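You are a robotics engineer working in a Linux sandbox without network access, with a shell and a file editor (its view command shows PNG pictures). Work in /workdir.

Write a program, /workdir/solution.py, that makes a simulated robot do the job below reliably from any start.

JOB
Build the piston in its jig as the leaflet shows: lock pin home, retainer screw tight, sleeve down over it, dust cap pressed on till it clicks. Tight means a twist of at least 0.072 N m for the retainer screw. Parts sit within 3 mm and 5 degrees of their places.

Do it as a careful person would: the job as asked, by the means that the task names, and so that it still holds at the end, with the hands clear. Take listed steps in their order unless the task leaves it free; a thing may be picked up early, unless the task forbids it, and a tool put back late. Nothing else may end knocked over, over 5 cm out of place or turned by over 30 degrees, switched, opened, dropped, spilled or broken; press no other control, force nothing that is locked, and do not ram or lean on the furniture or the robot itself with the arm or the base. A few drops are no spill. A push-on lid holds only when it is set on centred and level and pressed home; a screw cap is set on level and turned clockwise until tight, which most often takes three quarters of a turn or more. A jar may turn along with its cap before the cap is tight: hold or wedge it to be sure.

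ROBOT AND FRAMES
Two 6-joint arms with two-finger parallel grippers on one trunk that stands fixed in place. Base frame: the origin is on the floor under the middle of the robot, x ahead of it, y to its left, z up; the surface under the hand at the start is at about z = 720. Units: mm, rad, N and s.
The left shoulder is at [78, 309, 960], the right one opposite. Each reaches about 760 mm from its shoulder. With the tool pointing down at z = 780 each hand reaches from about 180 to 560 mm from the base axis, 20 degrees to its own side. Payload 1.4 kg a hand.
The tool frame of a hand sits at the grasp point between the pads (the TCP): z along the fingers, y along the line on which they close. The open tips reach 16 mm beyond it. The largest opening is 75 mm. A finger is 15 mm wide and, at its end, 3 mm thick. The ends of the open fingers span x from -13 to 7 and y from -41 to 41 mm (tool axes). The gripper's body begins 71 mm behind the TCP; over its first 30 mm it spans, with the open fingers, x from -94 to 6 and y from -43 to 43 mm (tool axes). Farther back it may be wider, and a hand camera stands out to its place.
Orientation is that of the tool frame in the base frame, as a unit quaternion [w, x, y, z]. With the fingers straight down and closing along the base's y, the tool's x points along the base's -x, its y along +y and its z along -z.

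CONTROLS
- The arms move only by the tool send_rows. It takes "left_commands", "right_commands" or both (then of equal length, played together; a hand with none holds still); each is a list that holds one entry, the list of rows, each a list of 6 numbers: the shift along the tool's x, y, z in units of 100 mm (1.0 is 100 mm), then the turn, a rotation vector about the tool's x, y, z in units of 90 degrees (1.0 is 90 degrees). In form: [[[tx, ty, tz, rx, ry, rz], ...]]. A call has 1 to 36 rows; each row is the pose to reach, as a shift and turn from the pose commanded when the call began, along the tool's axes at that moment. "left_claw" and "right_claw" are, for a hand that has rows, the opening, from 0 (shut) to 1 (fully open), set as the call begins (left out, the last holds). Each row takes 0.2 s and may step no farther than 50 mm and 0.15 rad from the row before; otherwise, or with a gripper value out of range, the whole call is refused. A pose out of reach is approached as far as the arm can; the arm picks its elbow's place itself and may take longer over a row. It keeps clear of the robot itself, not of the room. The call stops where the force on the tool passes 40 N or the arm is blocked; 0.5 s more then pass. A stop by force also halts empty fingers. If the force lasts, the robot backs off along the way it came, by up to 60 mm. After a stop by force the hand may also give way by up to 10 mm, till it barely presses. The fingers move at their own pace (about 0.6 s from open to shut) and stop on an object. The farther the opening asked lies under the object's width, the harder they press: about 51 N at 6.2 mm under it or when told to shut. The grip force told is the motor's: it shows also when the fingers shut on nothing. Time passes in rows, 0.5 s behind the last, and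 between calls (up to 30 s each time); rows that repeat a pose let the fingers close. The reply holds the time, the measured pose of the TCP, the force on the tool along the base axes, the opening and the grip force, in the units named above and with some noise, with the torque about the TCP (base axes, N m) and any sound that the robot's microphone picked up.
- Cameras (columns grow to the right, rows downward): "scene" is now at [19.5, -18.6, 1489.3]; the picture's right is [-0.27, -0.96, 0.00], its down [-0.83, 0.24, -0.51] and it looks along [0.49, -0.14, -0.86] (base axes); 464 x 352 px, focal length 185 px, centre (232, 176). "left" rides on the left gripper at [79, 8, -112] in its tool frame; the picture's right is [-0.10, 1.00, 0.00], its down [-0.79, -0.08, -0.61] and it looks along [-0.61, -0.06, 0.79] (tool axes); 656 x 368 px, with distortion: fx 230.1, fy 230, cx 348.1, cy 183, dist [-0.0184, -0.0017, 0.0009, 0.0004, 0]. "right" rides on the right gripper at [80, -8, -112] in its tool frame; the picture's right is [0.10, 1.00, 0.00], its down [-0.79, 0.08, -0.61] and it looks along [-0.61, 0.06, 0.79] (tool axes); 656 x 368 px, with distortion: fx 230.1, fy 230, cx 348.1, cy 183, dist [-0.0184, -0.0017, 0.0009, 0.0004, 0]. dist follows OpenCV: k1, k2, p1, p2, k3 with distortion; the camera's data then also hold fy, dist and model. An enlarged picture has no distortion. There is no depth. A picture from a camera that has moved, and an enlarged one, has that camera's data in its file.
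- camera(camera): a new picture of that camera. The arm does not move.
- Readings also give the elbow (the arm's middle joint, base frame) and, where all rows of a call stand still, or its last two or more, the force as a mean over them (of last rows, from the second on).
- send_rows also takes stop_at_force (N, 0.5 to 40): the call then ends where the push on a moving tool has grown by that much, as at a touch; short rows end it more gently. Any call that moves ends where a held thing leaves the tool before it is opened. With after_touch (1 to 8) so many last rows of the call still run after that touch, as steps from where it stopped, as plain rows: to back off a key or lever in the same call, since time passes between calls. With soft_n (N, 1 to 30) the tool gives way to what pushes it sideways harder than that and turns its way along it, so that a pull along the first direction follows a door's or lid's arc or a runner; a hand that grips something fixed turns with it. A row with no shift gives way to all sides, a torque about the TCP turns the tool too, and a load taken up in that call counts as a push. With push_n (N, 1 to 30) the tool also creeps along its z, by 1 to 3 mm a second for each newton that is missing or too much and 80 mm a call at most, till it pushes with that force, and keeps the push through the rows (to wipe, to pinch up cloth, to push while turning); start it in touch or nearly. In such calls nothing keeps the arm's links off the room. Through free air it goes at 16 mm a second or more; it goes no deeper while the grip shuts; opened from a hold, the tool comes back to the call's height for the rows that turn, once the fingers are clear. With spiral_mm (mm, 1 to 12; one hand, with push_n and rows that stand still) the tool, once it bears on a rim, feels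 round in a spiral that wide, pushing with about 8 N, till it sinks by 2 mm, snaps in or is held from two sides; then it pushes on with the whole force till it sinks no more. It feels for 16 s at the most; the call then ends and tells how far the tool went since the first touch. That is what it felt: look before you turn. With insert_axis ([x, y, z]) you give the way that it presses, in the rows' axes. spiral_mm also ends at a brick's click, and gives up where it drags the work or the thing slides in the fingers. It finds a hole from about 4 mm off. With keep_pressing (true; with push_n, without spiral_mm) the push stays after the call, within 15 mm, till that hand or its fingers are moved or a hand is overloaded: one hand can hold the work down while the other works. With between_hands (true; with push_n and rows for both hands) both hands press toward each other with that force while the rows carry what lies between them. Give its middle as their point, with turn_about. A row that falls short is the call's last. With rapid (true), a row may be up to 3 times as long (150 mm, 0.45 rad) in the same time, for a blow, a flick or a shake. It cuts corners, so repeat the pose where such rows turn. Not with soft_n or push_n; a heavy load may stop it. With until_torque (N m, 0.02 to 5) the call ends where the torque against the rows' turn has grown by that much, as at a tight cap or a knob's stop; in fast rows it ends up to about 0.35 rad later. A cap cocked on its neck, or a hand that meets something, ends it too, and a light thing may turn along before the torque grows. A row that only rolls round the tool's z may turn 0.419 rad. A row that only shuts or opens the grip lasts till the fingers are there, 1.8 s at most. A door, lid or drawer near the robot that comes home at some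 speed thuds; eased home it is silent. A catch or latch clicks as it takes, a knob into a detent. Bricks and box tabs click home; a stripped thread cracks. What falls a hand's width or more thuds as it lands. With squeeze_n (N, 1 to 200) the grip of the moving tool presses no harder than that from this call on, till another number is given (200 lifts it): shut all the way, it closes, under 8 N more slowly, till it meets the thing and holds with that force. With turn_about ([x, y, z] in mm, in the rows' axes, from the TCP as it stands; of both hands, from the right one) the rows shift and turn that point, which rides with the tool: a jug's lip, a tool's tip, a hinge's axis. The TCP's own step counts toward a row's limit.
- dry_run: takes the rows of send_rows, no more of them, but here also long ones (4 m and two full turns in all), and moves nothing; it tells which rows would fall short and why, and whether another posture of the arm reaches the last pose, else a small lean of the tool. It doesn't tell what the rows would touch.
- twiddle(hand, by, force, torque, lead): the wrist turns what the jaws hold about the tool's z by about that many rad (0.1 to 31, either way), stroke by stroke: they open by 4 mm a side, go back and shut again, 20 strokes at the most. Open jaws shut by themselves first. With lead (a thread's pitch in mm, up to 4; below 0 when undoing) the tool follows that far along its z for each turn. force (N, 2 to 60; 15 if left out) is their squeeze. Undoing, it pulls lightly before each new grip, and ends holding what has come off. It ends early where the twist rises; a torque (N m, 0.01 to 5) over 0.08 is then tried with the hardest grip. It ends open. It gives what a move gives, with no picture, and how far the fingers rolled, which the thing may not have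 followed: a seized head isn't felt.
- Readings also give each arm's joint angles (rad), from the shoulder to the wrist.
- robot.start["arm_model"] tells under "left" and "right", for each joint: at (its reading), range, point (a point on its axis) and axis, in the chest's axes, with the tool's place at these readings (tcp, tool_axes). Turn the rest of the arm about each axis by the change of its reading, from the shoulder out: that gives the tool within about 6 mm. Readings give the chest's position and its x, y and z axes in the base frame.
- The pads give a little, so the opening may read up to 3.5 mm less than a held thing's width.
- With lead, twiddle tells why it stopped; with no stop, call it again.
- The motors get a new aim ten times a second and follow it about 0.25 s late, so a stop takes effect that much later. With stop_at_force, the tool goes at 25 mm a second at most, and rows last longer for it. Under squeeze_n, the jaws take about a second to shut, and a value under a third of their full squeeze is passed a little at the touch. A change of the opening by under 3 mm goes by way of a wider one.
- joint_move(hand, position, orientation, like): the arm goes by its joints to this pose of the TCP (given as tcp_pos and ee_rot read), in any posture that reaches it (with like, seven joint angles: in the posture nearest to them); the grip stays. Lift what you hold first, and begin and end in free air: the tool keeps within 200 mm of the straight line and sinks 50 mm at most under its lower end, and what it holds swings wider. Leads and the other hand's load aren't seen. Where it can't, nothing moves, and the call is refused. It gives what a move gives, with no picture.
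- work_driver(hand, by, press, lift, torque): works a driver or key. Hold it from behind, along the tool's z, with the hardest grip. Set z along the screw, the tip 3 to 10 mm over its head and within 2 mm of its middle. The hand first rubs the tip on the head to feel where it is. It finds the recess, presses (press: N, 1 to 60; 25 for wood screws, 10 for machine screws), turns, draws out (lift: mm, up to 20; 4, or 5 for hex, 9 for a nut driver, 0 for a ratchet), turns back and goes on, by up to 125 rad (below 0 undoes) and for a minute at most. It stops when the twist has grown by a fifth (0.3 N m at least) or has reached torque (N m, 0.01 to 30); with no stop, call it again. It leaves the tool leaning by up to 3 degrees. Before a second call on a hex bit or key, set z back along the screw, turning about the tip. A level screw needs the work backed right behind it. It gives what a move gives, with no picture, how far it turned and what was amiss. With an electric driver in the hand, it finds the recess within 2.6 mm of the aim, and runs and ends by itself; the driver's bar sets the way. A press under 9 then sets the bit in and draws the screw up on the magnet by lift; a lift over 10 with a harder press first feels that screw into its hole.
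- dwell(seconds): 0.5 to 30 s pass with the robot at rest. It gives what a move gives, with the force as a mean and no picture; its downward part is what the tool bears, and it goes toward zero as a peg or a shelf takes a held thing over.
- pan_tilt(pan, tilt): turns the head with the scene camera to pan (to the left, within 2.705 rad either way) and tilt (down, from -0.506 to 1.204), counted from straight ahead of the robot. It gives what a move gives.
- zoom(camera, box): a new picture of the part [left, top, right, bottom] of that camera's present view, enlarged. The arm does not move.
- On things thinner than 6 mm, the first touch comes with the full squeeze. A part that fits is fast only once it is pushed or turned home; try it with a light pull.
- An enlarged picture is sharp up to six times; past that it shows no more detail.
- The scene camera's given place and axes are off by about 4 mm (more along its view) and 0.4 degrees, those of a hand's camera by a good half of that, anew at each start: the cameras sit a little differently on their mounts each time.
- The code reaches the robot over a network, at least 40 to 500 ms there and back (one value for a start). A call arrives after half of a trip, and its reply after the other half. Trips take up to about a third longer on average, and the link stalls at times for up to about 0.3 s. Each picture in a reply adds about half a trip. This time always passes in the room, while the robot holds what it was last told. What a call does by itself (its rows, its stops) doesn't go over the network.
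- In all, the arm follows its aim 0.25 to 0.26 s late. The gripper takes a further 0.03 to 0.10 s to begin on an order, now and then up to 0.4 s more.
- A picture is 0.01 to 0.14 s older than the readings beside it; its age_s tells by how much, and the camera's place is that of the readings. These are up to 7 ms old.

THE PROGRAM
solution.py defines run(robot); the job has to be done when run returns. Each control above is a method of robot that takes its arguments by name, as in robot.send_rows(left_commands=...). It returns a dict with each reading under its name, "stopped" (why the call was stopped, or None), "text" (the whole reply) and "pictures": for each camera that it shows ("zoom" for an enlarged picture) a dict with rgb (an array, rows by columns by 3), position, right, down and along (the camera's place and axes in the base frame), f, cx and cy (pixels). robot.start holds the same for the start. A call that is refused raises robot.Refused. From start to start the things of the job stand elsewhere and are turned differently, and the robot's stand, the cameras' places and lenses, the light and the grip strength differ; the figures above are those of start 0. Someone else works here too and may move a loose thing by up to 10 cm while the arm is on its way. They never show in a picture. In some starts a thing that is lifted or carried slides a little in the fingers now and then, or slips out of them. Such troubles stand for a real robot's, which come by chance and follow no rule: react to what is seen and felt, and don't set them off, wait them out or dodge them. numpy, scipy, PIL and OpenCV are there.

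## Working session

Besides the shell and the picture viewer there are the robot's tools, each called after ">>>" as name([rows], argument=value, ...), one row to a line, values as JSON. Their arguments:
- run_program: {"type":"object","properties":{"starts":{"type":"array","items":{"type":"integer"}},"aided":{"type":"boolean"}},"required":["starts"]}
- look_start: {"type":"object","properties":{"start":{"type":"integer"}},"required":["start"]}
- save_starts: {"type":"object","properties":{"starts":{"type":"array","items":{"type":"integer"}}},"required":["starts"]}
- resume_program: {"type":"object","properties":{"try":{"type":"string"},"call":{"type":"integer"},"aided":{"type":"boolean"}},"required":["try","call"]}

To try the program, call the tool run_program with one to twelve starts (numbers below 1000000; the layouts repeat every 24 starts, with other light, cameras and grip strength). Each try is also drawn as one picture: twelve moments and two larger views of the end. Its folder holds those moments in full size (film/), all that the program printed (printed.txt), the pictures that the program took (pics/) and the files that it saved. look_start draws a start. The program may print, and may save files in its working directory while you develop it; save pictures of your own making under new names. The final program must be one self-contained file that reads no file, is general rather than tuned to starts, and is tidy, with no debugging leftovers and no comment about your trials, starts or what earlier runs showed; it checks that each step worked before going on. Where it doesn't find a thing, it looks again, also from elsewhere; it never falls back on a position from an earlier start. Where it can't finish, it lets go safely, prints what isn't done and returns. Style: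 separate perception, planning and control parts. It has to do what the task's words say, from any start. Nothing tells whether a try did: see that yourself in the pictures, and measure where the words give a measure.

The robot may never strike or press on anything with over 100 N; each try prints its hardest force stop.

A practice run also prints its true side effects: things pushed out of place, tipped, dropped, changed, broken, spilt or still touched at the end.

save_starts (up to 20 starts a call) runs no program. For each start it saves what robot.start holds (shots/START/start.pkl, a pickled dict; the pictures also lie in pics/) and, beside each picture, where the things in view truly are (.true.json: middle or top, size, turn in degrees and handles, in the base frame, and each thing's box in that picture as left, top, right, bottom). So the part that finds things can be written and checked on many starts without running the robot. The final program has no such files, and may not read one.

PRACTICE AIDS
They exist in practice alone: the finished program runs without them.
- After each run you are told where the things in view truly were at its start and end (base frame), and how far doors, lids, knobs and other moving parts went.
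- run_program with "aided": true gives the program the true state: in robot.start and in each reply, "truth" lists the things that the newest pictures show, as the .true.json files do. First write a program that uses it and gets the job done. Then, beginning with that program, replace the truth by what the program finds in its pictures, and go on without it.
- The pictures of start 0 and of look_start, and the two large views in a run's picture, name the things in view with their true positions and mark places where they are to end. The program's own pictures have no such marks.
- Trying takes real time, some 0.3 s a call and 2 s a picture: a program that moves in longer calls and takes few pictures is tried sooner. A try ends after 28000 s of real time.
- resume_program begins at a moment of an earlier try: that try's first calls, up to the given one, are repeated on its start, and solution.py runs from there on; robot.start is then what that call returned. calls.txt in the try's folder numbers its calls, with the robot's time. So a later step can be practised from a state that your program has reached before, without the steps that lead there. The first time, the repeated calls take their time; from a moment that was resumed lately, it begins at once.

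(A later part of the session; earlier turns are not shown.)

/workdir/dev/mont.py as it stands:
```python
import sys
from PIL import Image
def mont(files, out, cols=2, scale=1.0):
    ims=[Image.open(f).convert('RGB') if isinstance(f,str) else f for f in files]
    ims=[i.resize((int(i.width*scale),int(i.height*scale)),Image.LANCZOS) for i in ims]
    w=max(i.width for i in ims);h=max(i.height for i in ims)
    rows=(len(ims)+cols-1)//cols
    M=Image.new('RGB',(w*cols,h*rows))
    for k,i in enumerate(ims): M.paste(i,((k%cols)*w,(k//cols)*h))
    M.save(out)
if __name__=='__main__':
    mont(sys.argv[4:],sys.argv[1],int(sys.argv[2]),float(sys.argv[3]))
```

```bash
cd /workdir; cat src/24_arm_model.py src/22_kinematics.py; cat dev/harness.py dev/e3.py dev/p.sh dev/off.py dev/t9.py
```

```text
def hand_balls(opening):
    """Balls (x, y, z, radius) that cover a hand, in the tool's frame; the fingertips are covered closely."""
    balls = [[x, y, -88, 26] for x in (-76, -44, -12) for y in (-26, 26)]
    balls += [[-44, 0, z, 36] for z in (-115, -145)] + [[86, 0, -120, 26], [48, 0, -124, 16], [18, 0, -128, 16]]
    for side in (-1, 1):
        finger = [[x, 1.3, 14.7, 1.3] for x in (5.3, -0.5, -5.5)] + [[x, 1.9, 9, 1.9] for x in (4.7, -3, -10.5)]
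        finger += [[x, 2.6, 2, 2.6] for x in (4, -6, -15)] + [[x, 3.5, -7, 3.5] for x in (3, -9, -21)]
        finger += [[x, 5.5, -18, 5.5] for x in (1, -14, -28)] + [[x, 8, -33, 8] for x in (-1, -19, -37)]
        finger += [[x, 14, -55, 14] for x in (-6, -29, -52)] + [[-73, 14, -60, 13]] + [[-87, y, -59, 9.5] for y in (7, 21)]
        balls += [[x, side * (opening / 2 + y), z, r] for x, y, z, r in finger]
    return np.array(balls, float)


class ArmModel:
    """Where an arm truly is for given readings. Its errors are learned from the hand's pictures of the jig."""

    SLACK = np.array([0.15, 0.08, 0, 0, 0.09, 0.09]) * DEG
    SAG = np.array([0, 0, 0, 1, 1, 1]) * 5.8e-3 * DEG
    SPREAD = np.r_[np.array([1, 1, 1.2, 2.5, 2.5, 2.5]) * DEG, [15] * 3, [DEG] * 3, [2] * 3, [0.5 * DEG] * 3]
    SCATTER = np.array([0.06, 0.06, 0.06, 0.1, 0.1, 0.1]) * DEG
    WEIGHT_AT = np.array([-35.0, 0, -110])

    def __init__(self, kinematics, mount):
        self.kinematics, self.mount = kinematics, mount
        self.errors = np.zeros(18)
        self.trim = np.zeros(6)
        self.sights = []

    def chain(self, q, errors=None):
        """The true pose of the tool, and each joint's axis and a point on it."""
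        errors = self.errors + np.r_[self.trim, np.zeros(12)] if errors is None else errors
        T, axes, points = self.kinematics.chain(q)
        lever = np.sum(axes * np.cross(Z, place(T, self.WEIGHT_AT)[..., None, :] - points), -1)
        T, axes, points = self.kinematics.chain(q + errors[:6] + self.SAG * lever)
        base = shift(400 * X + 800 * Z) @ twist(errors[6:12]) @ shift(-400 * X - 800 * Z)
        return base @ T @ twist(errors[12:]), axes, place(base, points)

    def tool(self, q):
        return self.chain(q)[0]

    def solve(self, T, rounds=3):
        """The posture that truly brings the tool to a pose, or to each of a stack of poses; NaN if out of reach."""
        q = self.kinematics.solve(T)
        guess = np.where(np.isnan(q), [0, 1, -1, -0.5, 0, 0], q)
        for _ in range(rounds):
            q = self.kinematics.solve(T @ inv(self.tool(guess)) @ self.kinematics.pose(guess))
            guess = np.where(np.isnan(q), guess, q)
        return q

    def balls(self, q, opening, extra=np.zeros((0, 4))):
        """Centres and radii of the balls that cover the arm, its hand and what that holds."""
        T, axes, points = self.chain(q)
        shoulder, elbow, wrist, neck = (points[..., i, :] for i in (1, 2, 3, 4))
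        bend = elbow + 60 * unit(np.cross(wrist - elbow, axes[..., 2, :]))
        arm = [(shoulder + t * (elbow - shoulder), 58) for t in (0.3, 0.65, 1)]
        arm += [(bend + t * (wrist - bend), r) for t, r in ((0.15, 60), (0.4, 45), (0.6, 42), (0.8, 42), (1, 45))]
        arm += [(neck, 45), (neck + 55 * axes[..., 4, :], 48)]
        hand = np.vstack([hand_balls(opening), extra])
        centres = np.concatenate([np.stack([c for c, _ in arm], -2), place(T, hand[:, :3])], -2)
        return centres, np.r_[[r for _, r in arm], hand[:, 3]]

    def motion(self, q, point):
        """Shift of a point of the room that rides with the tool, and the tool's turn, for a turn of each joint."""
        return self.kinematics.jacobian(q, place(inv(self.tool(q)), point))

    def doubt(self, q, point, scale=1.0):
        """Covariance of that shift and turn, as the joints' play leaves it."""
        J = self.motion(q, point) * self.SCATTER
        return (J @ J.T + np.diag([0.15] * 3 + [0.0003] * 3) ** 2) * scale ** 2

    def learn(self, q, camera, jig, information):
        """Takes in a camera pose that was measured on the jig, with the information on the jig's apparent pose."""
        covariance = np.linalg.inv(information + 1e-4 * np.eye(6)) + self.doubt(q, jig[:3, 3])
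        self.sights.append((q, inv(camera) @ jig, np.linalg.cholesky(np.linalg.inv(covariance)).T))
        postures, seen, roots = (np.array(column) for column in zip(*self.sights))

        def misses(errors):
            off = untwist(inv(jig) @ self.chain(postures, errors)[0] @ self.mount @ seen)
            return (roots @ off[..., None])[..., 0]

        weights = np.ones((len(postures), 1))
        for _ in range(5):
            miss = misses(self.errors)
            J = np.array([((misses(self.errors + 1e-3 * step) - miss) * weights).ravel() for step in np.diag(self.SPREAD)]).T * 1e3
            pull = J.T @ (miss * weights).ravel() + self.errors / self.SPREAD
            self.errors = self.errors - self.SPREAD * np.linalg.solve(J.T @ J + np.eye(18), pull)
            weights = (1 + (misses(self.errors) ** 2).mean(1, keepdims=True) / 6) ** -0.5
        self.trim = np.zeros(6)
        return np.sqrt((misses(self.errors) ** 2).mean(1))

    def set_true(self, q, T):
        """Trims the joints' errors so that this posture gives that pose of the tool."""
        for _ in range(2):
            A = self.tool(q)
            miss = np.r_[T[:3, 3] - A[:3, 3], rotation_vector(T[:3, :3] @ A[:3, :3].T)]
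            weights = np.repeat([10, 500], 3)
            J = self.kinematics.jacobian(q) * weights[:, None]
            self.trim = self.trim + np.linalg.solve(J.T @ J + 1e4 * np.eye(6), J.T @ (miss * weights))
class Kinematics:
    """One arm as its motors know it. Angles count from the posture with the upper arm up and the tool down."""

    JOINTS = [0, 1, 3, 4, 5, 6]
    REST = np.array([0, 0, 1, 1, 1, 0]) * np.pi / 2
    AXES = np.array([Z, Y, Y, Y, X, Z])

    def __init__(self, model, chest):
        at, span, points, axes = (np.array(model[k])[self.JOINTS] for k in ("at", "range", "point", "axis"))
        T = chest
        for i in range(6):
            axis, point = unit(axes[i]), points[i].copy()
            axes[i], points[i] = T[:3, :3] @ axis, place(T, point)
            T = T @ shift(point) @ spin(axis, self.REST[i] - at[i]) @ shift(-point)
        self.sign = np.sign(np.sum(axes * self.AXES, 1))
        self.low, self.high = np.sort(self.sign[:, None] * (span - self.REST[:, None]), 1).T
        wrist = np.array([points[5, 0], 0, points[4, 2]])
        self.base = points[0] * [1, 1, 0]
        self.links = np.diff([self.base, *points[1:4], wrist], axis=0) * [1, 0, 1]
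        self.reach = (place(T, model["tcp"]) - wrist) * [-1, 0, -1]

    def from_readings(self, joints):
        return self.sign * (np.array(joints)[self.JOINTS] - self.REST)

    def to_readings(self, q):
        return np.insert(self.sign * q + self.REST, 2, 0).tolist()

    def chain(self, q):
        """The tool's pose, and each joint's axis and a point on it; q may be a stack of postures."""
        q = np.asarray(q, float)
        R, p = np.eye(3), self.base + np.zeros(q.shape[:-1] + (3,))
        axes, points = [], []
        for i in range(6):
            R = R @ rotation(q[..., i, None] * self.AXES[i])
            axes.append(R @ self.AXES[i])
            points.append(p)
            if i < 4:
                p = p + R @ self.links[i]
        R = R @ DOWN[:3, :3]
        return frame(R, p + R @ self.reach), np.stack(axes, -2), np.stack(points, -2)

    def pose(self, q):
        return self.chain(q)[0]

    def jacobian(self, q, point=(0, 0, 0)):
        """Shift of a point of the tool and turn of the tool (rows) for a turn of each joint (columns)."""
        T, axes, points = self.chain(q)
        return np.vstack([np.cross(axes, place(T, point) - points).T, axes.T])

    def solve(self, T):
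        """The posture for a pose or for a stack of poses; NaN where the arm is too short."""
        R = T[..., :3, :3]
        wrist = T[..., :3, 3] - R @ self.reach - self.base
        swing = bearing(wrist)
        R = rotation(-swing[..., None] * Z) @ R @ DOWN[:3, :3]
        pitch = np.arctan2(R[..., 0, 2], R[..., 2, 2])
        yaw, roll = -np.arcsin(np.clip(R[..., 1, 2], -1, 1)), np.arctan2(R[..., 1, 0], R[..., 1, 1])
        shoulder, upper, fore, neck = self.links[:, 2] + 1j * self.links[:, 0]
        span = wrist[..., 2] + 1j * norm(wrist[..., :2], axis=-1) - shoulder - neck * np.exp(1j * pitch)
        cosine = (abs(span) ** 2 - abs(upper) ** 2 - abs(fore) ** 2) / (2 * abs(upper * fore))
        elbow = np.arccos(np.where(abs(cosine) < 1, cosine, np.nan)) - np.angle(fore / upper)
        with np.errstate(invalid="ignore"):
            lift = np.angle(span / (upper + fore * np.exp(1j * elbow)))
        return np.stack([swing, lift, elbow, wrap(pitch - lift - elbow), yaw, roll], -1)

    def slack(self, q):
        """How far a posture keeps from the joints' ends, from a stretched elbow and from a locked wrist."""
        low = np.maximum(self.low, [-2.2, -9, -1.2, -9, -1.35, -9])
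        high = np.minimum(self.high, [2.2, 9, 9, 9, 1.35, 9])
        return np.nan_to_num(np.minimum(q - low, high - q).min(-1), nan=-1)

    def nearest(self, q, T, weights=(12, 12, 12, 1200, 1200, 1200), trust=1500):
        """Joint angles refined by a reading of the tool's pose, which is finer than their own."""
        A, weights = self.pose(q), np.array(weights)
        miss = np.r_[T[:3, 3] - A[:3, 3], rotation_vector(T[:3, :3] @ A[:3, :3].T)] * weights
        J = self.jacobian(q) * weights[:, None]
        return q + np.linalg.solve(J.T @ J + np.eye(6) * trust ** 2, J.T @ miss)
# ---- dev harness ----
import pickle,os,time,traceback
from PIL import Image
np.set_printoptions(precision=2,suppress=True,linewidth=170)
class Proxy:
    def __init__(s,robot): s.r=robot; s.start=robot.start; s.n=0; s.Refused=robot.Refused; s.truth={}; s.clock=0
    def __getattr__(s,k):
        if k.startswith('__'): raise AttributeError(k)
        def f(**a):
            out=getattr(s.r,k)(**a); s.n+=1; s.clock=out.get('clock',s.clock); s.last=out
            for t in out.get('truth') or []: s.truth[t['name']]=t
            for line in out.get('text','').splitlines():
                if line.split(':')[0] not in s.start or any(w in line.lower() for w in ('sound','heard','click','thud','crack','short')):
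                    if k not in('zoom','camera') and line.strip(): print('   [reply %d]'%s.n,line[:200],[x for x in out if x not in s.start])
            return out
        return f
def plain(o,memo):
    if isinstance(o,Proxy): return ('proxy',)
    for n,k in KINDS.items():
        if o is k.shape: return ('shape',n)
    if isinstance(o,dict): return ('dict',{k:plain(v,memo) for k,v in o.items()})
    if isinstance(o,(list,tuple)): return ('list' if isinstance(o,list) else 'tuple',[plain(v,memo) for v in o])
    if type(o).__name__ in globals() and hasattr(o,'__dict__') and type(o).__name__!='Rotation':
        if id(o) in memo: return ('ref',id(o))
        memo[id(o)]=1; return ('obj',type(o).__name__,id(o),plain(vars(o),memo))
    return ('raw',o)
def unplain(p,memo,proxy):
    k=p[0]
    if k=='proxy': return proxy
    if k=='shape': return KINDS[p[1]].shape
    if k=='dict': return {a:unplain(b,memo,proxy) for a,b in p[1].items()}
    if k in('list','tuple'): return (list if k=='list' else tuple)(unplain(v,memo,proxy) for v in p[1])
    if k=='ref': return memo[p[1]]
    if k=='obj':
        o=memo[p[2]]=object.__new__(globals()[p[1]]); vars(o).update(unplain(p[3],memo,proxy)); return o
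    return p[1]
def save(label,job):
    pickle.dump((PX.n,plain(job,{})),open('ck_%s.pkl'%label,'wb')); print('== checkpoint',label,'call',PX.n,'t %.0f cpu %.0f'%(PX.clock,time.process_time()))
def restore(path):
    PX.n,p=pickle.load(open(path,'rb')); return unplain(p,{},PX)
def proxy(robot):
    global PX; PX=Proxy(robot); return PX
NV=[0]
def keep(view,things,label):
    NV[0]+=1; os.makedirs('v',exist_ok=True)
    pickle.dump(dict(rgb=view.rgb,f=view.focal,c=view.centre+.5,pose=view.pose,screens=plain(view.screens,{}),things=plain(list(things),{})),open('v/%03d_c%d_%s.pkl'%(NV[0],PX.n,label),'wb'))
_Fit=Fit.__init__
def wrap_method(cls,name,after):
    f=getattr(cls,name)
    def g(*a,**k):
        r=f(*a,**k); after(r,*a,**k); return r
    setattr(cls,name,g)
def sd(info):
    return np.sqrt(np.diag(np.linalg.inv(info+1e-6*np.eye(6))))*np.repeat([1,1/DEG],3)
def show(T): return untwist(T)*np.repeat([1,1/DEG],3)
def log(*a): print('[%d %.0fs]'%(PX.n,PX.clock),*a,flush=True)
def before_method(cls,name,before):
    f=getattr(cls,name)
    def g(*a,**k):
        before(*a,**k); return f(*a,**k)
    setattr(cls,name,g)
LOOKS=[]
def instrument(views=True):
    wrap_method(Eyes,'look',lambda v,e,arm,*a: LOOKS.append((v,arm.side)))
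    def flush(e,names,label,last=4):
        if views:
            for v,side in LOOKS[-last:]:
                th=[(e.bench.shapes[n],e.bench.poses[n]) for n in names if n in e.bench.poses]+[(e.bench.shapes[a.load],a.tool@a.grip) for a in e.arms if a.load]
                keep(v,th,label+'_'+side[0])
        LOOKS.clear()
    globals()['flush']=flush
    f0=Eyes.examine; s0=settle_on; SC=[]
    def so(*a,**k):
        r=s0(*a,**k); SC.append(round(r.score,2) if r else None); return r
    globals()['settle_on']=so
    def examine(e,arm,name,*a):
        T=e.bench.poses[name]; t=arm.tool; SC.clear(); r=f0(e,arm,name,*a); U=e.bench.poses[name]
        log('examine',name,arm.side,r,'moved',place(U,KINDS[name].middle)-place(T,KINDS[name].middle),'turn',rotation_vector(U[:3,:3]@T[:3,:3].T)/DEG,'dz %.1f'%(arm.tool-t)[2,3],'scores',np.array(SC))
        LOOKS[-1][0].pose=arm.camera; flush(e,[name],'ex_'+name,1); return r
    Eyes.examine=examine
    def ins(r,e,arms,part):
        log('inspect',part.name,'score %.2f edges %.2f worst %.2f col %.2f'%(r.score,r.edges,r.worst,r.colour),show(inv(e.bench.seat(part))@r.pose),'misfit',e.bench.misfit(part)*[1,1,1/DEG]); flush(e,['jig',part.name],'done_'+part.name)
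    wrap_method(Eyes,'gauge_screw',lambda r,e,arms: flush(e,['screw'],'gauge',1))
    wrap_method(Eyes,'pick_out',lambda r,e,v,names: (log('pick_out',{n:(e.bench.middle(n).round().tolist() if n in e.bench.poses else None) for n in names}),keep(v,[(e.bench.shapes[n],e.bench.poses[n]) for n in names if n in e.bench.poses],'search')))
    wrap_method(GraspPlanner,'choose_stroke',lambda r,g,*a: log('choose_stroke',r[0].side,len(r[1]),'tilt %d'%round(np.arccos(-r[1][0][2,2])/DEG)))
    wrap_method(Eyes,'inspect',ins)
    wrap_method(GraspPlanner,'choose_push',lambda m,g,part,seat: log('push',m.arm.side,'cost %.1f'%m.cost,'z',(seat@m.grasp)[:3,2],'y',(seat@m.grasp)[:3,1],'lever',g.leverage((seat@m.grasp)[None],seat)))
    def fl(fit,e,arm,views,*a):
        log('  load',arm.load,len(views),'edges',np.array([Fit.judge(v,e.bench.shapes[arm.load],fit.pose)[0] for v in views]),'change',show(fit.pose@inv(arm.tool@arm.grip))[3:],place(fit.pose,PARTS[arm.load].tip)-place(arm.tool@arm.grip,PARTS[arm.load].tip),'w %.1f'%arm.width)
    wrap_method(Eyes,'fit_load',fl)
    wrap_method(Eyes,'fit_seated',lambda fit,e,name,views,*a,**k: log('  seated',name,'edges',np.array([Fit.judge(v,e.bench.shapes[name],fit.pose)[0] for v in views]),'at',place(inv(e.bench.poses['jig']),fit.pose[:3,3]),'axis',(fit.pose[:3,2]@e.bench.poses['jig'][:3,:3])/DEG))
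    wrap_method(Eyes,'register',lambda fit,e,arm,v: log('  reg',arm.side,'%.2f'%fit.edges,show(inv(e.bench.poses['jig'])@fit.pose)))
    wrap_method(Eyes,'check_grip',lambda r,e,arm: flush(e,[],'grip_'+arm.load,1))
    def me(r,e,arm,obs,part):
        flush(e,['jig',part.on],'me_'+part.name); T=inv(e.bench.seat(part))@arm.tool@arm.grip
        log('measure',part.name,'tip',place(T,part.tip)-part.tip,'axis',T[:2,2]/DEG,'spin %.1f'%(bearing(T[:3,0])/DEG))
    wrap_method(Eyes,'measure',me)
    wrap_method(Arm,'line_up',lambda r,arm,T,p,way,gap,tol,*a: log('line_up',r,'lead',arm.lead_joint(p,way)[0],'miss',arm.miss(T,p,way,gap,tol)[0]))
    wrap_method(Arm,'advance',lambda r,arm,T,p,way,*a,**k: log('advance',a,'off',place(arm.tool,p)-place(T,p),'rot',rotation_vector(arm.tool[:3,:3]@T[:3,:3].T)/DEG))
    wrap_method(Arm,'line',lambda r,arm,T,*a,**k: log('line',arm.side[0],'off',(arm.tool-T)[:3,3],'rot',rotation_vector(arm.tool[:3,:3]@T[:3,:3].T)/DEG))
    wrap_method(Arm,'set_jaws',lambda r,arm,o,**k: log('jaws',arm.side[0],o,'->',arm.width))
    def ch(m,g,part):
        part=m.part; r=(m,m.seats); d=lambda T:'tilt %d slope %d'%(np.arccos(-T[2,2])/DEG*np.sign(-T[2,0]),abs(np.arcsin(T[2,1]))/DEG)
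        log('choose',part.name,m.arm.side,'hold',part.holds.index(m.hold),'seat' if r[1] else 'LAY','cost %.1f'%m.cost,'spare %d'%(m.opening-m.hold.width),d(g.bench.poses[part.name]@m.grasp),'|',d(m.goal@m.grasp))
    wrap_method(GraspPlanner,'choose',ch)
    wrap_method(Arm,'lean',lambda r,arm,T,p,F,*a,**k: log('  lean F %.1f'%norm(F),'off',place(arm.tool,p)-place(T,p),'rot',rotation_vector(arm.tool[:3,:3]@T[:3,:3].T)/DEG,'read',arm.force))
    wrap_method(Arm,'feed',lambda r,arm,T,p,way,*a,**k: log('feed',r,'left %.1f'%arm.behind(T,p,way)))
    def nl(arm,goal,ways):
        import sys
        with open('lag.txt','a') as f: f.write(' '.join([arm.side,sys._getframe(2).f_code.co_name]+['%.5f'%x for x in np.r_[arm.q,arm.aim,ways,goal-arm.posture,arm.droop,arm.band]])+'\n')
    before_method(Arm,'note_lag',nl)
def restore_up(px,path):
    c=restore(path)
    for a in c.arms:
        pass
    return c
def dev_run(robot,ck=None,only=None):
    px=proxy(robot); job=Job(px)
    if ck:
        c=restore(ck); job.cell=c; job.bench=c.bench; job.eyes=c.eyes; job.handling=Handling(c)
    instrument(); t0=time.time()
    try:
        if not ck: job.cell.wake(); save('woken',job.cell)
        for part in PARTS.values():
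            if part.name in job.bench.mounted or only and part.name not in only: continue
            try: job.mount(part)
            except job.troubles as t:
                print('FAILED',part.name,t)
                if part.name in ('rod','seal','retainer','sleeve'): break
                job.handling.free_hands()
            save(part.name,job.cell); print('== real %.0f'%(time.time()-t0))
        job.withdraw()
    except Exception: traceback.print_exc(file=__import__('sys').stdout)
    print('MOUNTED',job.bench.mounted)
def run(robot): dev_run(robot)
#!/bin/bash
# p.sh run [from [to]] : filtered log
grep -v -E "  reg |  load |  seated|mean force|joints allow a turn about the tool's z of:|stops so far:" /workdir/runs/$1*/printed.txt | sed -E "s/ \[['\"].*$//" | awk -v a=${2:-0} -v b=${3:-99999} '{ if (match($0,/^\[[0-9]+ /)) n=substr($0,2,RLENGTH-2)+0; if (n>=a && n<=b) print }' | cut -c1-${W:-170}
"""offline cell from the surveys"""
from dv import *
import os,types
def offcell(s,fresh=False):
    v,t,d=survey(s); r=types.SimpleNamespace(start=d['start']); c=Cell(r)
    for a in c.arms: a.q=c.parking(a); a.aim=a.q.copy()
    f=f'/workdir/dev/poses{s}.pkl'
    if fresh or not os.path.exists(f):
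        c.eyes.overview=lambda n: v; c.eyes.survey(KINDS); pickle.dump(c.bench.poses,open(f,'wb'))
    c.bench.add('leaflet',*find_leaflet(v)); c.bench.poses=pickle.load(open(f,'rb'))
    jig=c.bench.poses['jig']; c.bench.poses['jig']=shift([*jig[:2,3],TABLE])@spin(Z,bearing(jig[:3,0]))
    return c
from off import *
import sys
def desc(arm,T):
    q=arm.kinematics.solve(T); return 'tilt %d/slope %d slack %.2f'%(np.arccos(-T[2,2])/DEG*np.sign(-T[2,0]),abs(np.arcsin(T[2,1]))/DEG,arm.kinematics.slack(q))
def plan(c,quiet=False):
    g=c.grasps; b=c.bench; ok=True
    for n,p in PARTS.items():
        for k in range(4):
            t0=time.time()
            try: m=g.choose(p)
            except Trouble as e: print('  ',n,e,b.middle(n).round(),b.poses[n][:3,2],b.poses[n][:3,0]); ok=False; break
            if not quiet or not m.seats or m.cost>9: print('  %-8s %s h%d %s cost %.1f open %d'%(m.part.name,m.arm.side[0],m.part.holds.index(m.hold),'seat' if m.seats else 'LAY ',m.cost,m.opening-m.hold.width),'| pick',desc(m.arm,b.poses[m.part.name]@m.grasp),'| put',desc(m.arm,m.goal@m.grasp),'%.1fs'%(time.time()-t0))
            if m.seats: break
            b.poses[m.part.name]=m.goal
        else: ok=False; print('  ',n,'LOOPS')
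        b.poses[n]=b.seat(p)
        if p.push:
            b.poses[n]=p.before(b.seat(p),p.short)
            try: m=g.choose_push(p,b.seat(p))
            except Trouble as e: print('  ',e); ok=False
            b.poses[n]=b.seat(p)
        if n=='screw' and not quiet:
            arm,P=g.choose_stroke(b.seat(p),c.arms,14); S=g.choose_stroke(b.seat(p),[arm],5)[1]; print('  strokes',arm.side,len(P),desc(arm,P[0]),len(S),desc(arm,S[0]))
        b.mount(p)
    return ok
if __name__=='__main__':
  for s in map(int,sys.argv[1:]):
    print('start',s); plan(offcell(s))
```

```bash
cd /workdir; ls runs; ls runs/026_start9 | head -30; cat src/20_shapes.py | sed -n 1,119p
```

```text
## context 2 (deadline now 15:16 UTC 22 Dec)
src/*.py = final-form pieces; `python3 build.py [dev script]` joins them into solution.py (and dev/lib.py). Closed-form IK in src/22_kinematics.py.
ILC test (runs 013/014): approach of 20 mm in 8 rows with all joints moving >=0.8 deg repeats to ~0.5 mm/axis (0.1-0.2 deg per joint); twist/reversal do not help -> tap, check depth, retry.
002_start1
003_start1
005_start4
006_start4
007_start10
007_start4
007_start6
008_start4
009_start4
010_start4
011_start4
012_start1
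012_start3
012_start7
013_start4
013_start7
014_start4
015_start0
015_start1
015_start10
015_start11
015_start2
015_start3
015_start4
015_start5
015_start6
015_start7
015_start8
015_start9
016_start4
017_start0
018_start0
019_start4
020_start0
021_start0
022_start0
023_start0
024_start0
025_start0
026_start0
026_start3
026_start6
026_start9
calls.txt
ck_cap.pkl
ck_pin.pkl
ck_retainer.pkl
ck_rod.pkl
ck_screw.pkl
ck_seal.pkl
ck_sleeve.pkl
ck_woken.pkl
film
film.png
lag.txt
pics
printed.txt
solution.py
v
# ======================================================================================================
# Models
# ======================================================================================================

HERE = np.eye(4)
ALONG_X = spin(Y, np.pi / 2)


def ring(radius, z, count, arc=(0, 2 * np.pi)):
    a = arc[0] + (arc[1] - arc[0]) * (np.arange(count) + 0.5) / count
    return np.c_[radius * np.cos(a), radius * np.sin(a), np.full(count, z)]


def spaced(a, b, gap):
    count = max(2, round(norm(np.subtract(b, a)) / gap))
    return np.linspace(a, b, 2 * count + 1)[1::2]


class Hull:
    """A convex body that blocks the view."""

    def __init__(self, corners, shrink=0.35):
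        self.corners = np.asarray(corners, float)
        planes = np.unique(ConvexHull(self.corners).equations.round(5), axis=0)
        self.normals, self.offsets = planes[:, :3], planes[:, 3] + shrink

    def hides(self, eye, points):
        a, b = self.normals @ eye + self.offsets, points @ self.normals.T + self.offsets
        t = a / np.where(abs(a - b) < 1e-9, 1e-9, a - b)
        enters, leaves = np.where((a > 0) & (b <= 0), t, 0).max(1), np.where((a <= 0) & (b > 0), t, 1).min(1)
        return (enters < leaves) & ~((a > 0) & (b > 0)).any(1)


class Prism:
    """A box whose upright edges are rounded, up to a cylinder; it is what the hands keep clear of."""

    def __init__(self, pose, half, corner=0.0):
        self.pose, self.half, self.corner = pose, np.asarray(half, float), corner

    def moved(self, T):
        return Prism(T @ self.pose, self.half, self.corner)

    def distance(self, points):
        out = abs((points - self.pose[:3, 3]) @ self.pose[:3, :3]) - self.half + [self.corner, self.corner, 0]
        side = norm(np.maximum(out[..., :2], 0), axis=-1) + np.minimum(out[..., :2].max(-1), 0) - self.corner
        return np.hypot(np.maximum(side, 0), np.maximum(out[..., 2], 0)) + np.minimum(np.maximum(side, out[..., 2]), 0)


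class Shape:
    """The edges, coloured surfaces and solid bodies of a thing, in its own frame."""

    def __init__(self, gap=2.0):
        self.gap = gap
        self.edge_rows = np.zeros((0, 7))
        self.spots, self.spot_colours = np.zeros((0, 3)), []
        self.skin = np.zeros((0, 3))
        self.walls, self.hulls, self.prisms = [], [], []

    def edge(self, points, ways, weight):
        if weight:
            self.edge_rows = np.vstack([self.edge_rows, np.c_[points, ways, np.full(len(points), weight)]])

    def line(self, a, b, weight=1.0):
        points = spaced(a, b, self.gap)
        self.edge(points, np.tile(unit(np.subtract(b, a)), (len(points), 1)), weight)

    def circle(self, radius, z, weight=1.0, T=HERE, arc=(0, 2 * np.pi)):
        points = ring(radius, z, max(10, round(radius * (arc[1] - arc[0]) / self.gap)), arc)
        self.edge(place(T, points), unit(np.cross(Z, points)) @ T[:3, :3].T, weight)

    def paint(self, colour, points):
        if colour:
            self.spots = np.vstack([self.spots, points])
            self.spot_colours += [colour] * len(points)

    def drum(self, radius, bottom, top, colour=None, rims=(1, 1), T=HERE, bore=0.0, opaque=True):
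        self.circle(radius, bottom, rims[0], T)
        self.circle(radius, top, rims[1], T)
        self.walls.append((radius, spaced(bottom, top, self.gap), T))
        rims = np.vstack([ring(radius, bottom, 24), ring(radius, top, 24)])
        if opaque:
            self.hulls.append(Hull(place(T, rims)))
        self.prisms.append(Prism(T @ shift((bottom + top) / 2 * Z), [radius, radius, (top - bottom) / 2], radius))
        count = max(6, round(radius / self.gap))
        side = np.vstack([ring(radius, z, count) for z in spaced(bottom, top, 5 * self.gap)])
        ends = [ring(r, z, count) for r in spaced(bore, radius, 5 * self.gap) for z in (bottom, top)]
        self.paint(colour, place(T, np.vstack([side] + ends * opaque)))
        self.skin = np.vstack([self.skin, place(T, np.vstack([rims[::2], side[::2]]))])

    def block(self, low, high, colour=None, corner=0.0, weights=(1, 1, 1)):
        """weights: of the lower, the upright and the upper edges."""
        low, high = np.array(low, float), np.array(high, float)
        corners = np.array(list(itertools.product(*zip(low, high))))
        for a, b in itertools.combinations(corners, 2):
            if np.count_nonzero(a - b) == 1:
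                trim = unit(b - a) * max(corner, 1) * (a[2] == b[2])
                self.line(a + trim, b - trim, weights[1 if a[2] != b[2] else 0 if a[2] == low[2] else 2])
        self.hulls.append(Hull(corners))
        self.prisms.append(Prism(shift((low + high) / 2), (high - low) / 2, corner))
        steps = np.array(list(itertools.product([0, 0.2, 0.5, 0.8, 1], repeat=3)))
        self.paint(colour, low + steps[(steps % 1 == 0).sum(1) == 1] * (high - low))
        self.skin = np.vstack([self.skin, low + steps[(steps % 1 == 0).sum(1) > 1] * (high - low)])

    def edges(self, eye):
        """Rows of point, direction and weight, with the outlines of the round bodies as seen from eye."""
        rows = [self.edge_rows]
        for radius, heights, T in self.walls:
            local = (eye - T[:3, 3]) @ T[:3, :3]
            away = max(np.hypot(local[0], local[1]), 1e-6)
            for a in bearing(local) + np.array([-1, 1]) * np.arccos(min(1, radius / away)):
                points = place(T, [radius * np.cos(a), radius * np.sin(a), 0]) + heights[:, None] * T[:3, 2]
                rows.append(np.c_[points, np.tile(np.r_[T[:3, 2], away > 1.05 * radius], (len(points), 1))])
        return np.vstack(rows)

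    def hides(self, eye, points):
        hidden = np.zeros(len(points), bool)
        for hull in self.hulls:
            hidden |= hull.hides(eye, points)
        return hidden
```

View /workdir/start0/pics/000_scene.png

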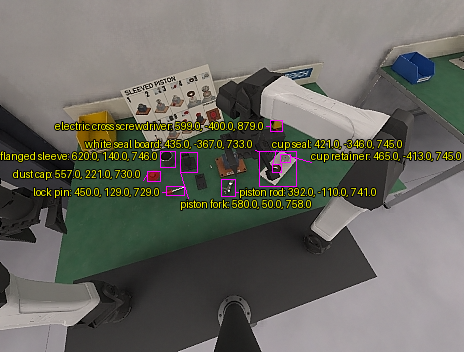

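```bash
cd /workdir; ls runs/002_start1/pics | head -40; ls runs/003_start1/pics | head -60; ls pics | head; ls /tmp/*.png | head -50
```

```text
000_scene.png
/tmp/a.png
/tmp/b.png
/tmp/c.pngls: cannot access 'runs/003_start1/pics': No such file or directory
```

```bash
cd /workdir; for d in runs/002_start1 runs/003_start1 runs/005_start4 runs/006_start4 runs/007_start4 runs/012_start1; do echo $d; ls $d | head -20 | tr '\n' ' '; ls $d/pics 2>/dev/null | head -30 | tr '\n' ' '; echo; done; cat dev/dv.py
```

```text
runs/002_start1
pics 000_scene.png 
runs/003_start1
calls.txt film.png jig.png leaf.png leafa.png leafb.png leafc.png leafd.png p1.png p2.png parts.png printed.txt solution.py 
runs/005_start4
calls.txt film.png printed.txt solution.py 
runs/006_start4
board_a.pkl board_a.png board_b.pkl board_b.png calls.txt cap_a.pkl cap_a.png drv_a.pkl drv_a.png film.png fork_a.pkl fork_a.png jig_b.pkl jig_b.png jig_c.pkl jig_c.png jig_e.pkl jig_e.png log.pkl pin_a.pkl 
runs/007_start4
calls.txt film.png left00.pkl left00.png left01.pkl left01.png left02.pkl left02.png left03.pkl left03.png left04.pkl left04.png left05.pkl left05.png left06.pkl left06.png left07.pkl left07.png left08.pkl left08.png 
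runs/012_start1
calls.txt film.png grip0.pkl grip0.png grip1.pkl grip1.png grip2.pkl grip2.png gripT0.pkl gripT1.pkl gripT2.pkl pin_left0.pkl pin_left0.png pin_left0_jig.pkl pin_left0_jig.png pin_left1.pkl pin_left1.png pin_left1_jig.pkl pin_left1_jig.png pin_left2.pkl 
"""dev helpers on top of lib.py"""
from lib import *
import pickle,glob,inspect,time
from PIL import Image
from mont import mont
np.set_printoptions(precision=2,suppress=True,linewidth=190)
def campose(p): return frame(Rotation.from_matrix(np.array([p["right"],p["down"],p["along"]]).T).as_matrix(),p["position"])
def mkview(p): return View(p['rgb'],p['f'],(p['cx'],p['cy']),campose(p))
def load(f): return mkview(pickle.load(open(f,'rb')))
JIG={0:(530,-150),7:(530,-150),8:(530,-150),9:(530,-150),1:(580,-200),2:(480,-150),5:(480,-150),3:(530,50),4:(530,-100),11:(530,-100),6:(480,-100),10:(480,0)}
def jigpose(s): return shift([JIG[s][0]-10,JIG[s][1],720])
def survey(s):
    d=pickle.load(open(f'/workdir/runs/015_start{s}/survey.pkl','rb')); t=d['tiles']
    v=mkview(dict(t[0],rgb=np.vstack([np.hstack([x['rgb'] for x in t[i:i+3]]) for i in (0,3)])))
    return v,{x['name'].split()[-1]:x for x in d['truth']},d
def draw(v,things,scale=2,crop=True,pad=15):
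    im=cv2.resize(v.rgb,None,fx=scale,fy=scale,interpolation=cv2.INTER_CUBIC); U=[]
    for k,(shape,T) in enumerate(things):
        _,uv,n,W,ok=v.outline(shape,T); uv=uv[ok]; U.append(uv)
        for p in (uv+.5)*scale-.5: cv2.circle(im,(int(round(p[0])),int(round(p[1]))),1 if scale>2.5 else 0,[(255,255,0),(0,255,255),(255,0,255)][k%3],-1)
    U=np.vstack(U) if U else []
    if crop and len(U):
        lo=np.maximum((U.min(0)-pad)*scale,0).astype(int); hi=((U.max(0)+pad)*scale).astype(int); im=im[lo[1]:hi[1],lo[0]:hi[0]]
    return Image.fromarray(im)
def sheet(ims,out='/tmp/a.png',cols=5,size=300):
    mont([i.resize((max(1,int(i.width*size/max(i.size))),max(1,int(i.height*size/max(i.size)))),Image.LANCZOS) for i in ims],out,cols)
def bundle(make,free,views,Ts,priors,reaches=(6,4,3,2.5,2,2),psig=2.,par=None):
    """shape parameters shared, one pose per view (priors: information matrices)"""
    par=dict({k:p.default for k,p in inspect.signature(make).parameters.items()},**(par or {})); p0=dict(par); free=free or list(par); Ts=list(Ts); T0=list(Ts); F=len(free)
    for reach in reaches:
        sh=make(**par); H=np.eye(F)/psig**2; b=np.array([p0[f]-par[f] for f in free])/psig**2; others=[]; keep=[]
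        for f in free:
            for e in (.01,-.01):
                o=make(**{**par,f:par[f]+e})
                if len(o.edges(np.ones(3)*99))==len(sh.edges(np.ones(3)*99)): break
            others.append((o,e))
        for k,(v,T) in enumerate(zip(views,Ts)):
            T=Ts[k]=Fit([v],sh,T,priors[k],(reach,),T0[k]).pose; m=Fit.match(v,sh,T,reach)
            if not m: continue
            _,P,px,n,w=m; M=inv(v.pose)@T; eye=inv(M)[:3,3]; E=sh.edges(eye)[:,:3]
            i=np.array([np.abs(E-p).sum(1).argmin() for p in P]); L=place(M,P); r=((px-v.pixels(L))*n).sum(1)
            a=np.c_[n,-(n*L[:,:2]).sum(1)/L[:,2]]*v.focal/L[:,2:]@M[:3,:3]
            J=np.c_[np.array([((o.edges(eye)[i,:3]-P)/e*a).sum(1) for o,e in others]).T,a,np.cross(P,a)]
            w=.25*w/(1+(r/(.35*reach))**2)**2; A=J.T@(J*w[:,None]); g=J.T@(w*r); A[F:,F:]+=priors[k]; g[F:]-=priors[k]@untwist(inv(T0[k])@T)
            S=np.linalg.solve(A[F:,F:],A[F:,:F]); H+=A[:F,:F]-A[:F,F:]@S; b+=g[:F]-S.T@g[F:]; keep.append((k,S))
        x=np.linalg.solve(H,b)
        for j,f in enumerate(free): par[f]+=x[j]
        for k,S in keep: Ts[k]=Ts[k]@twist(-S@x)
    sd=np.sqrt(np.diag(np.linalg.inv(H))); sh=make(**par)
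    print(make.__name__,', '.join(f"{f}={par[f]:.2f}" for f in free),'\n  sd',sd,'edges',np.array([Fit.judge(v,sh,T)[0] for v,T in zip(views,Ts)]))
    return par,Ts
def register(v,T0,reach=40):
    sh=jig_shape(); c=T0[:3,3]
    P=slide(v,sh,shift(c)@spin(v.pose[:3,2],np.array([-4,0,4])*DEG),reach)
    if not P: return None
    f=max((Fit([v],sh,T,belief(T,15,.1),(12,10,8,6,4,3,2,2)) for T in P[:2]),key=lambda f:f.score)
    return f
```

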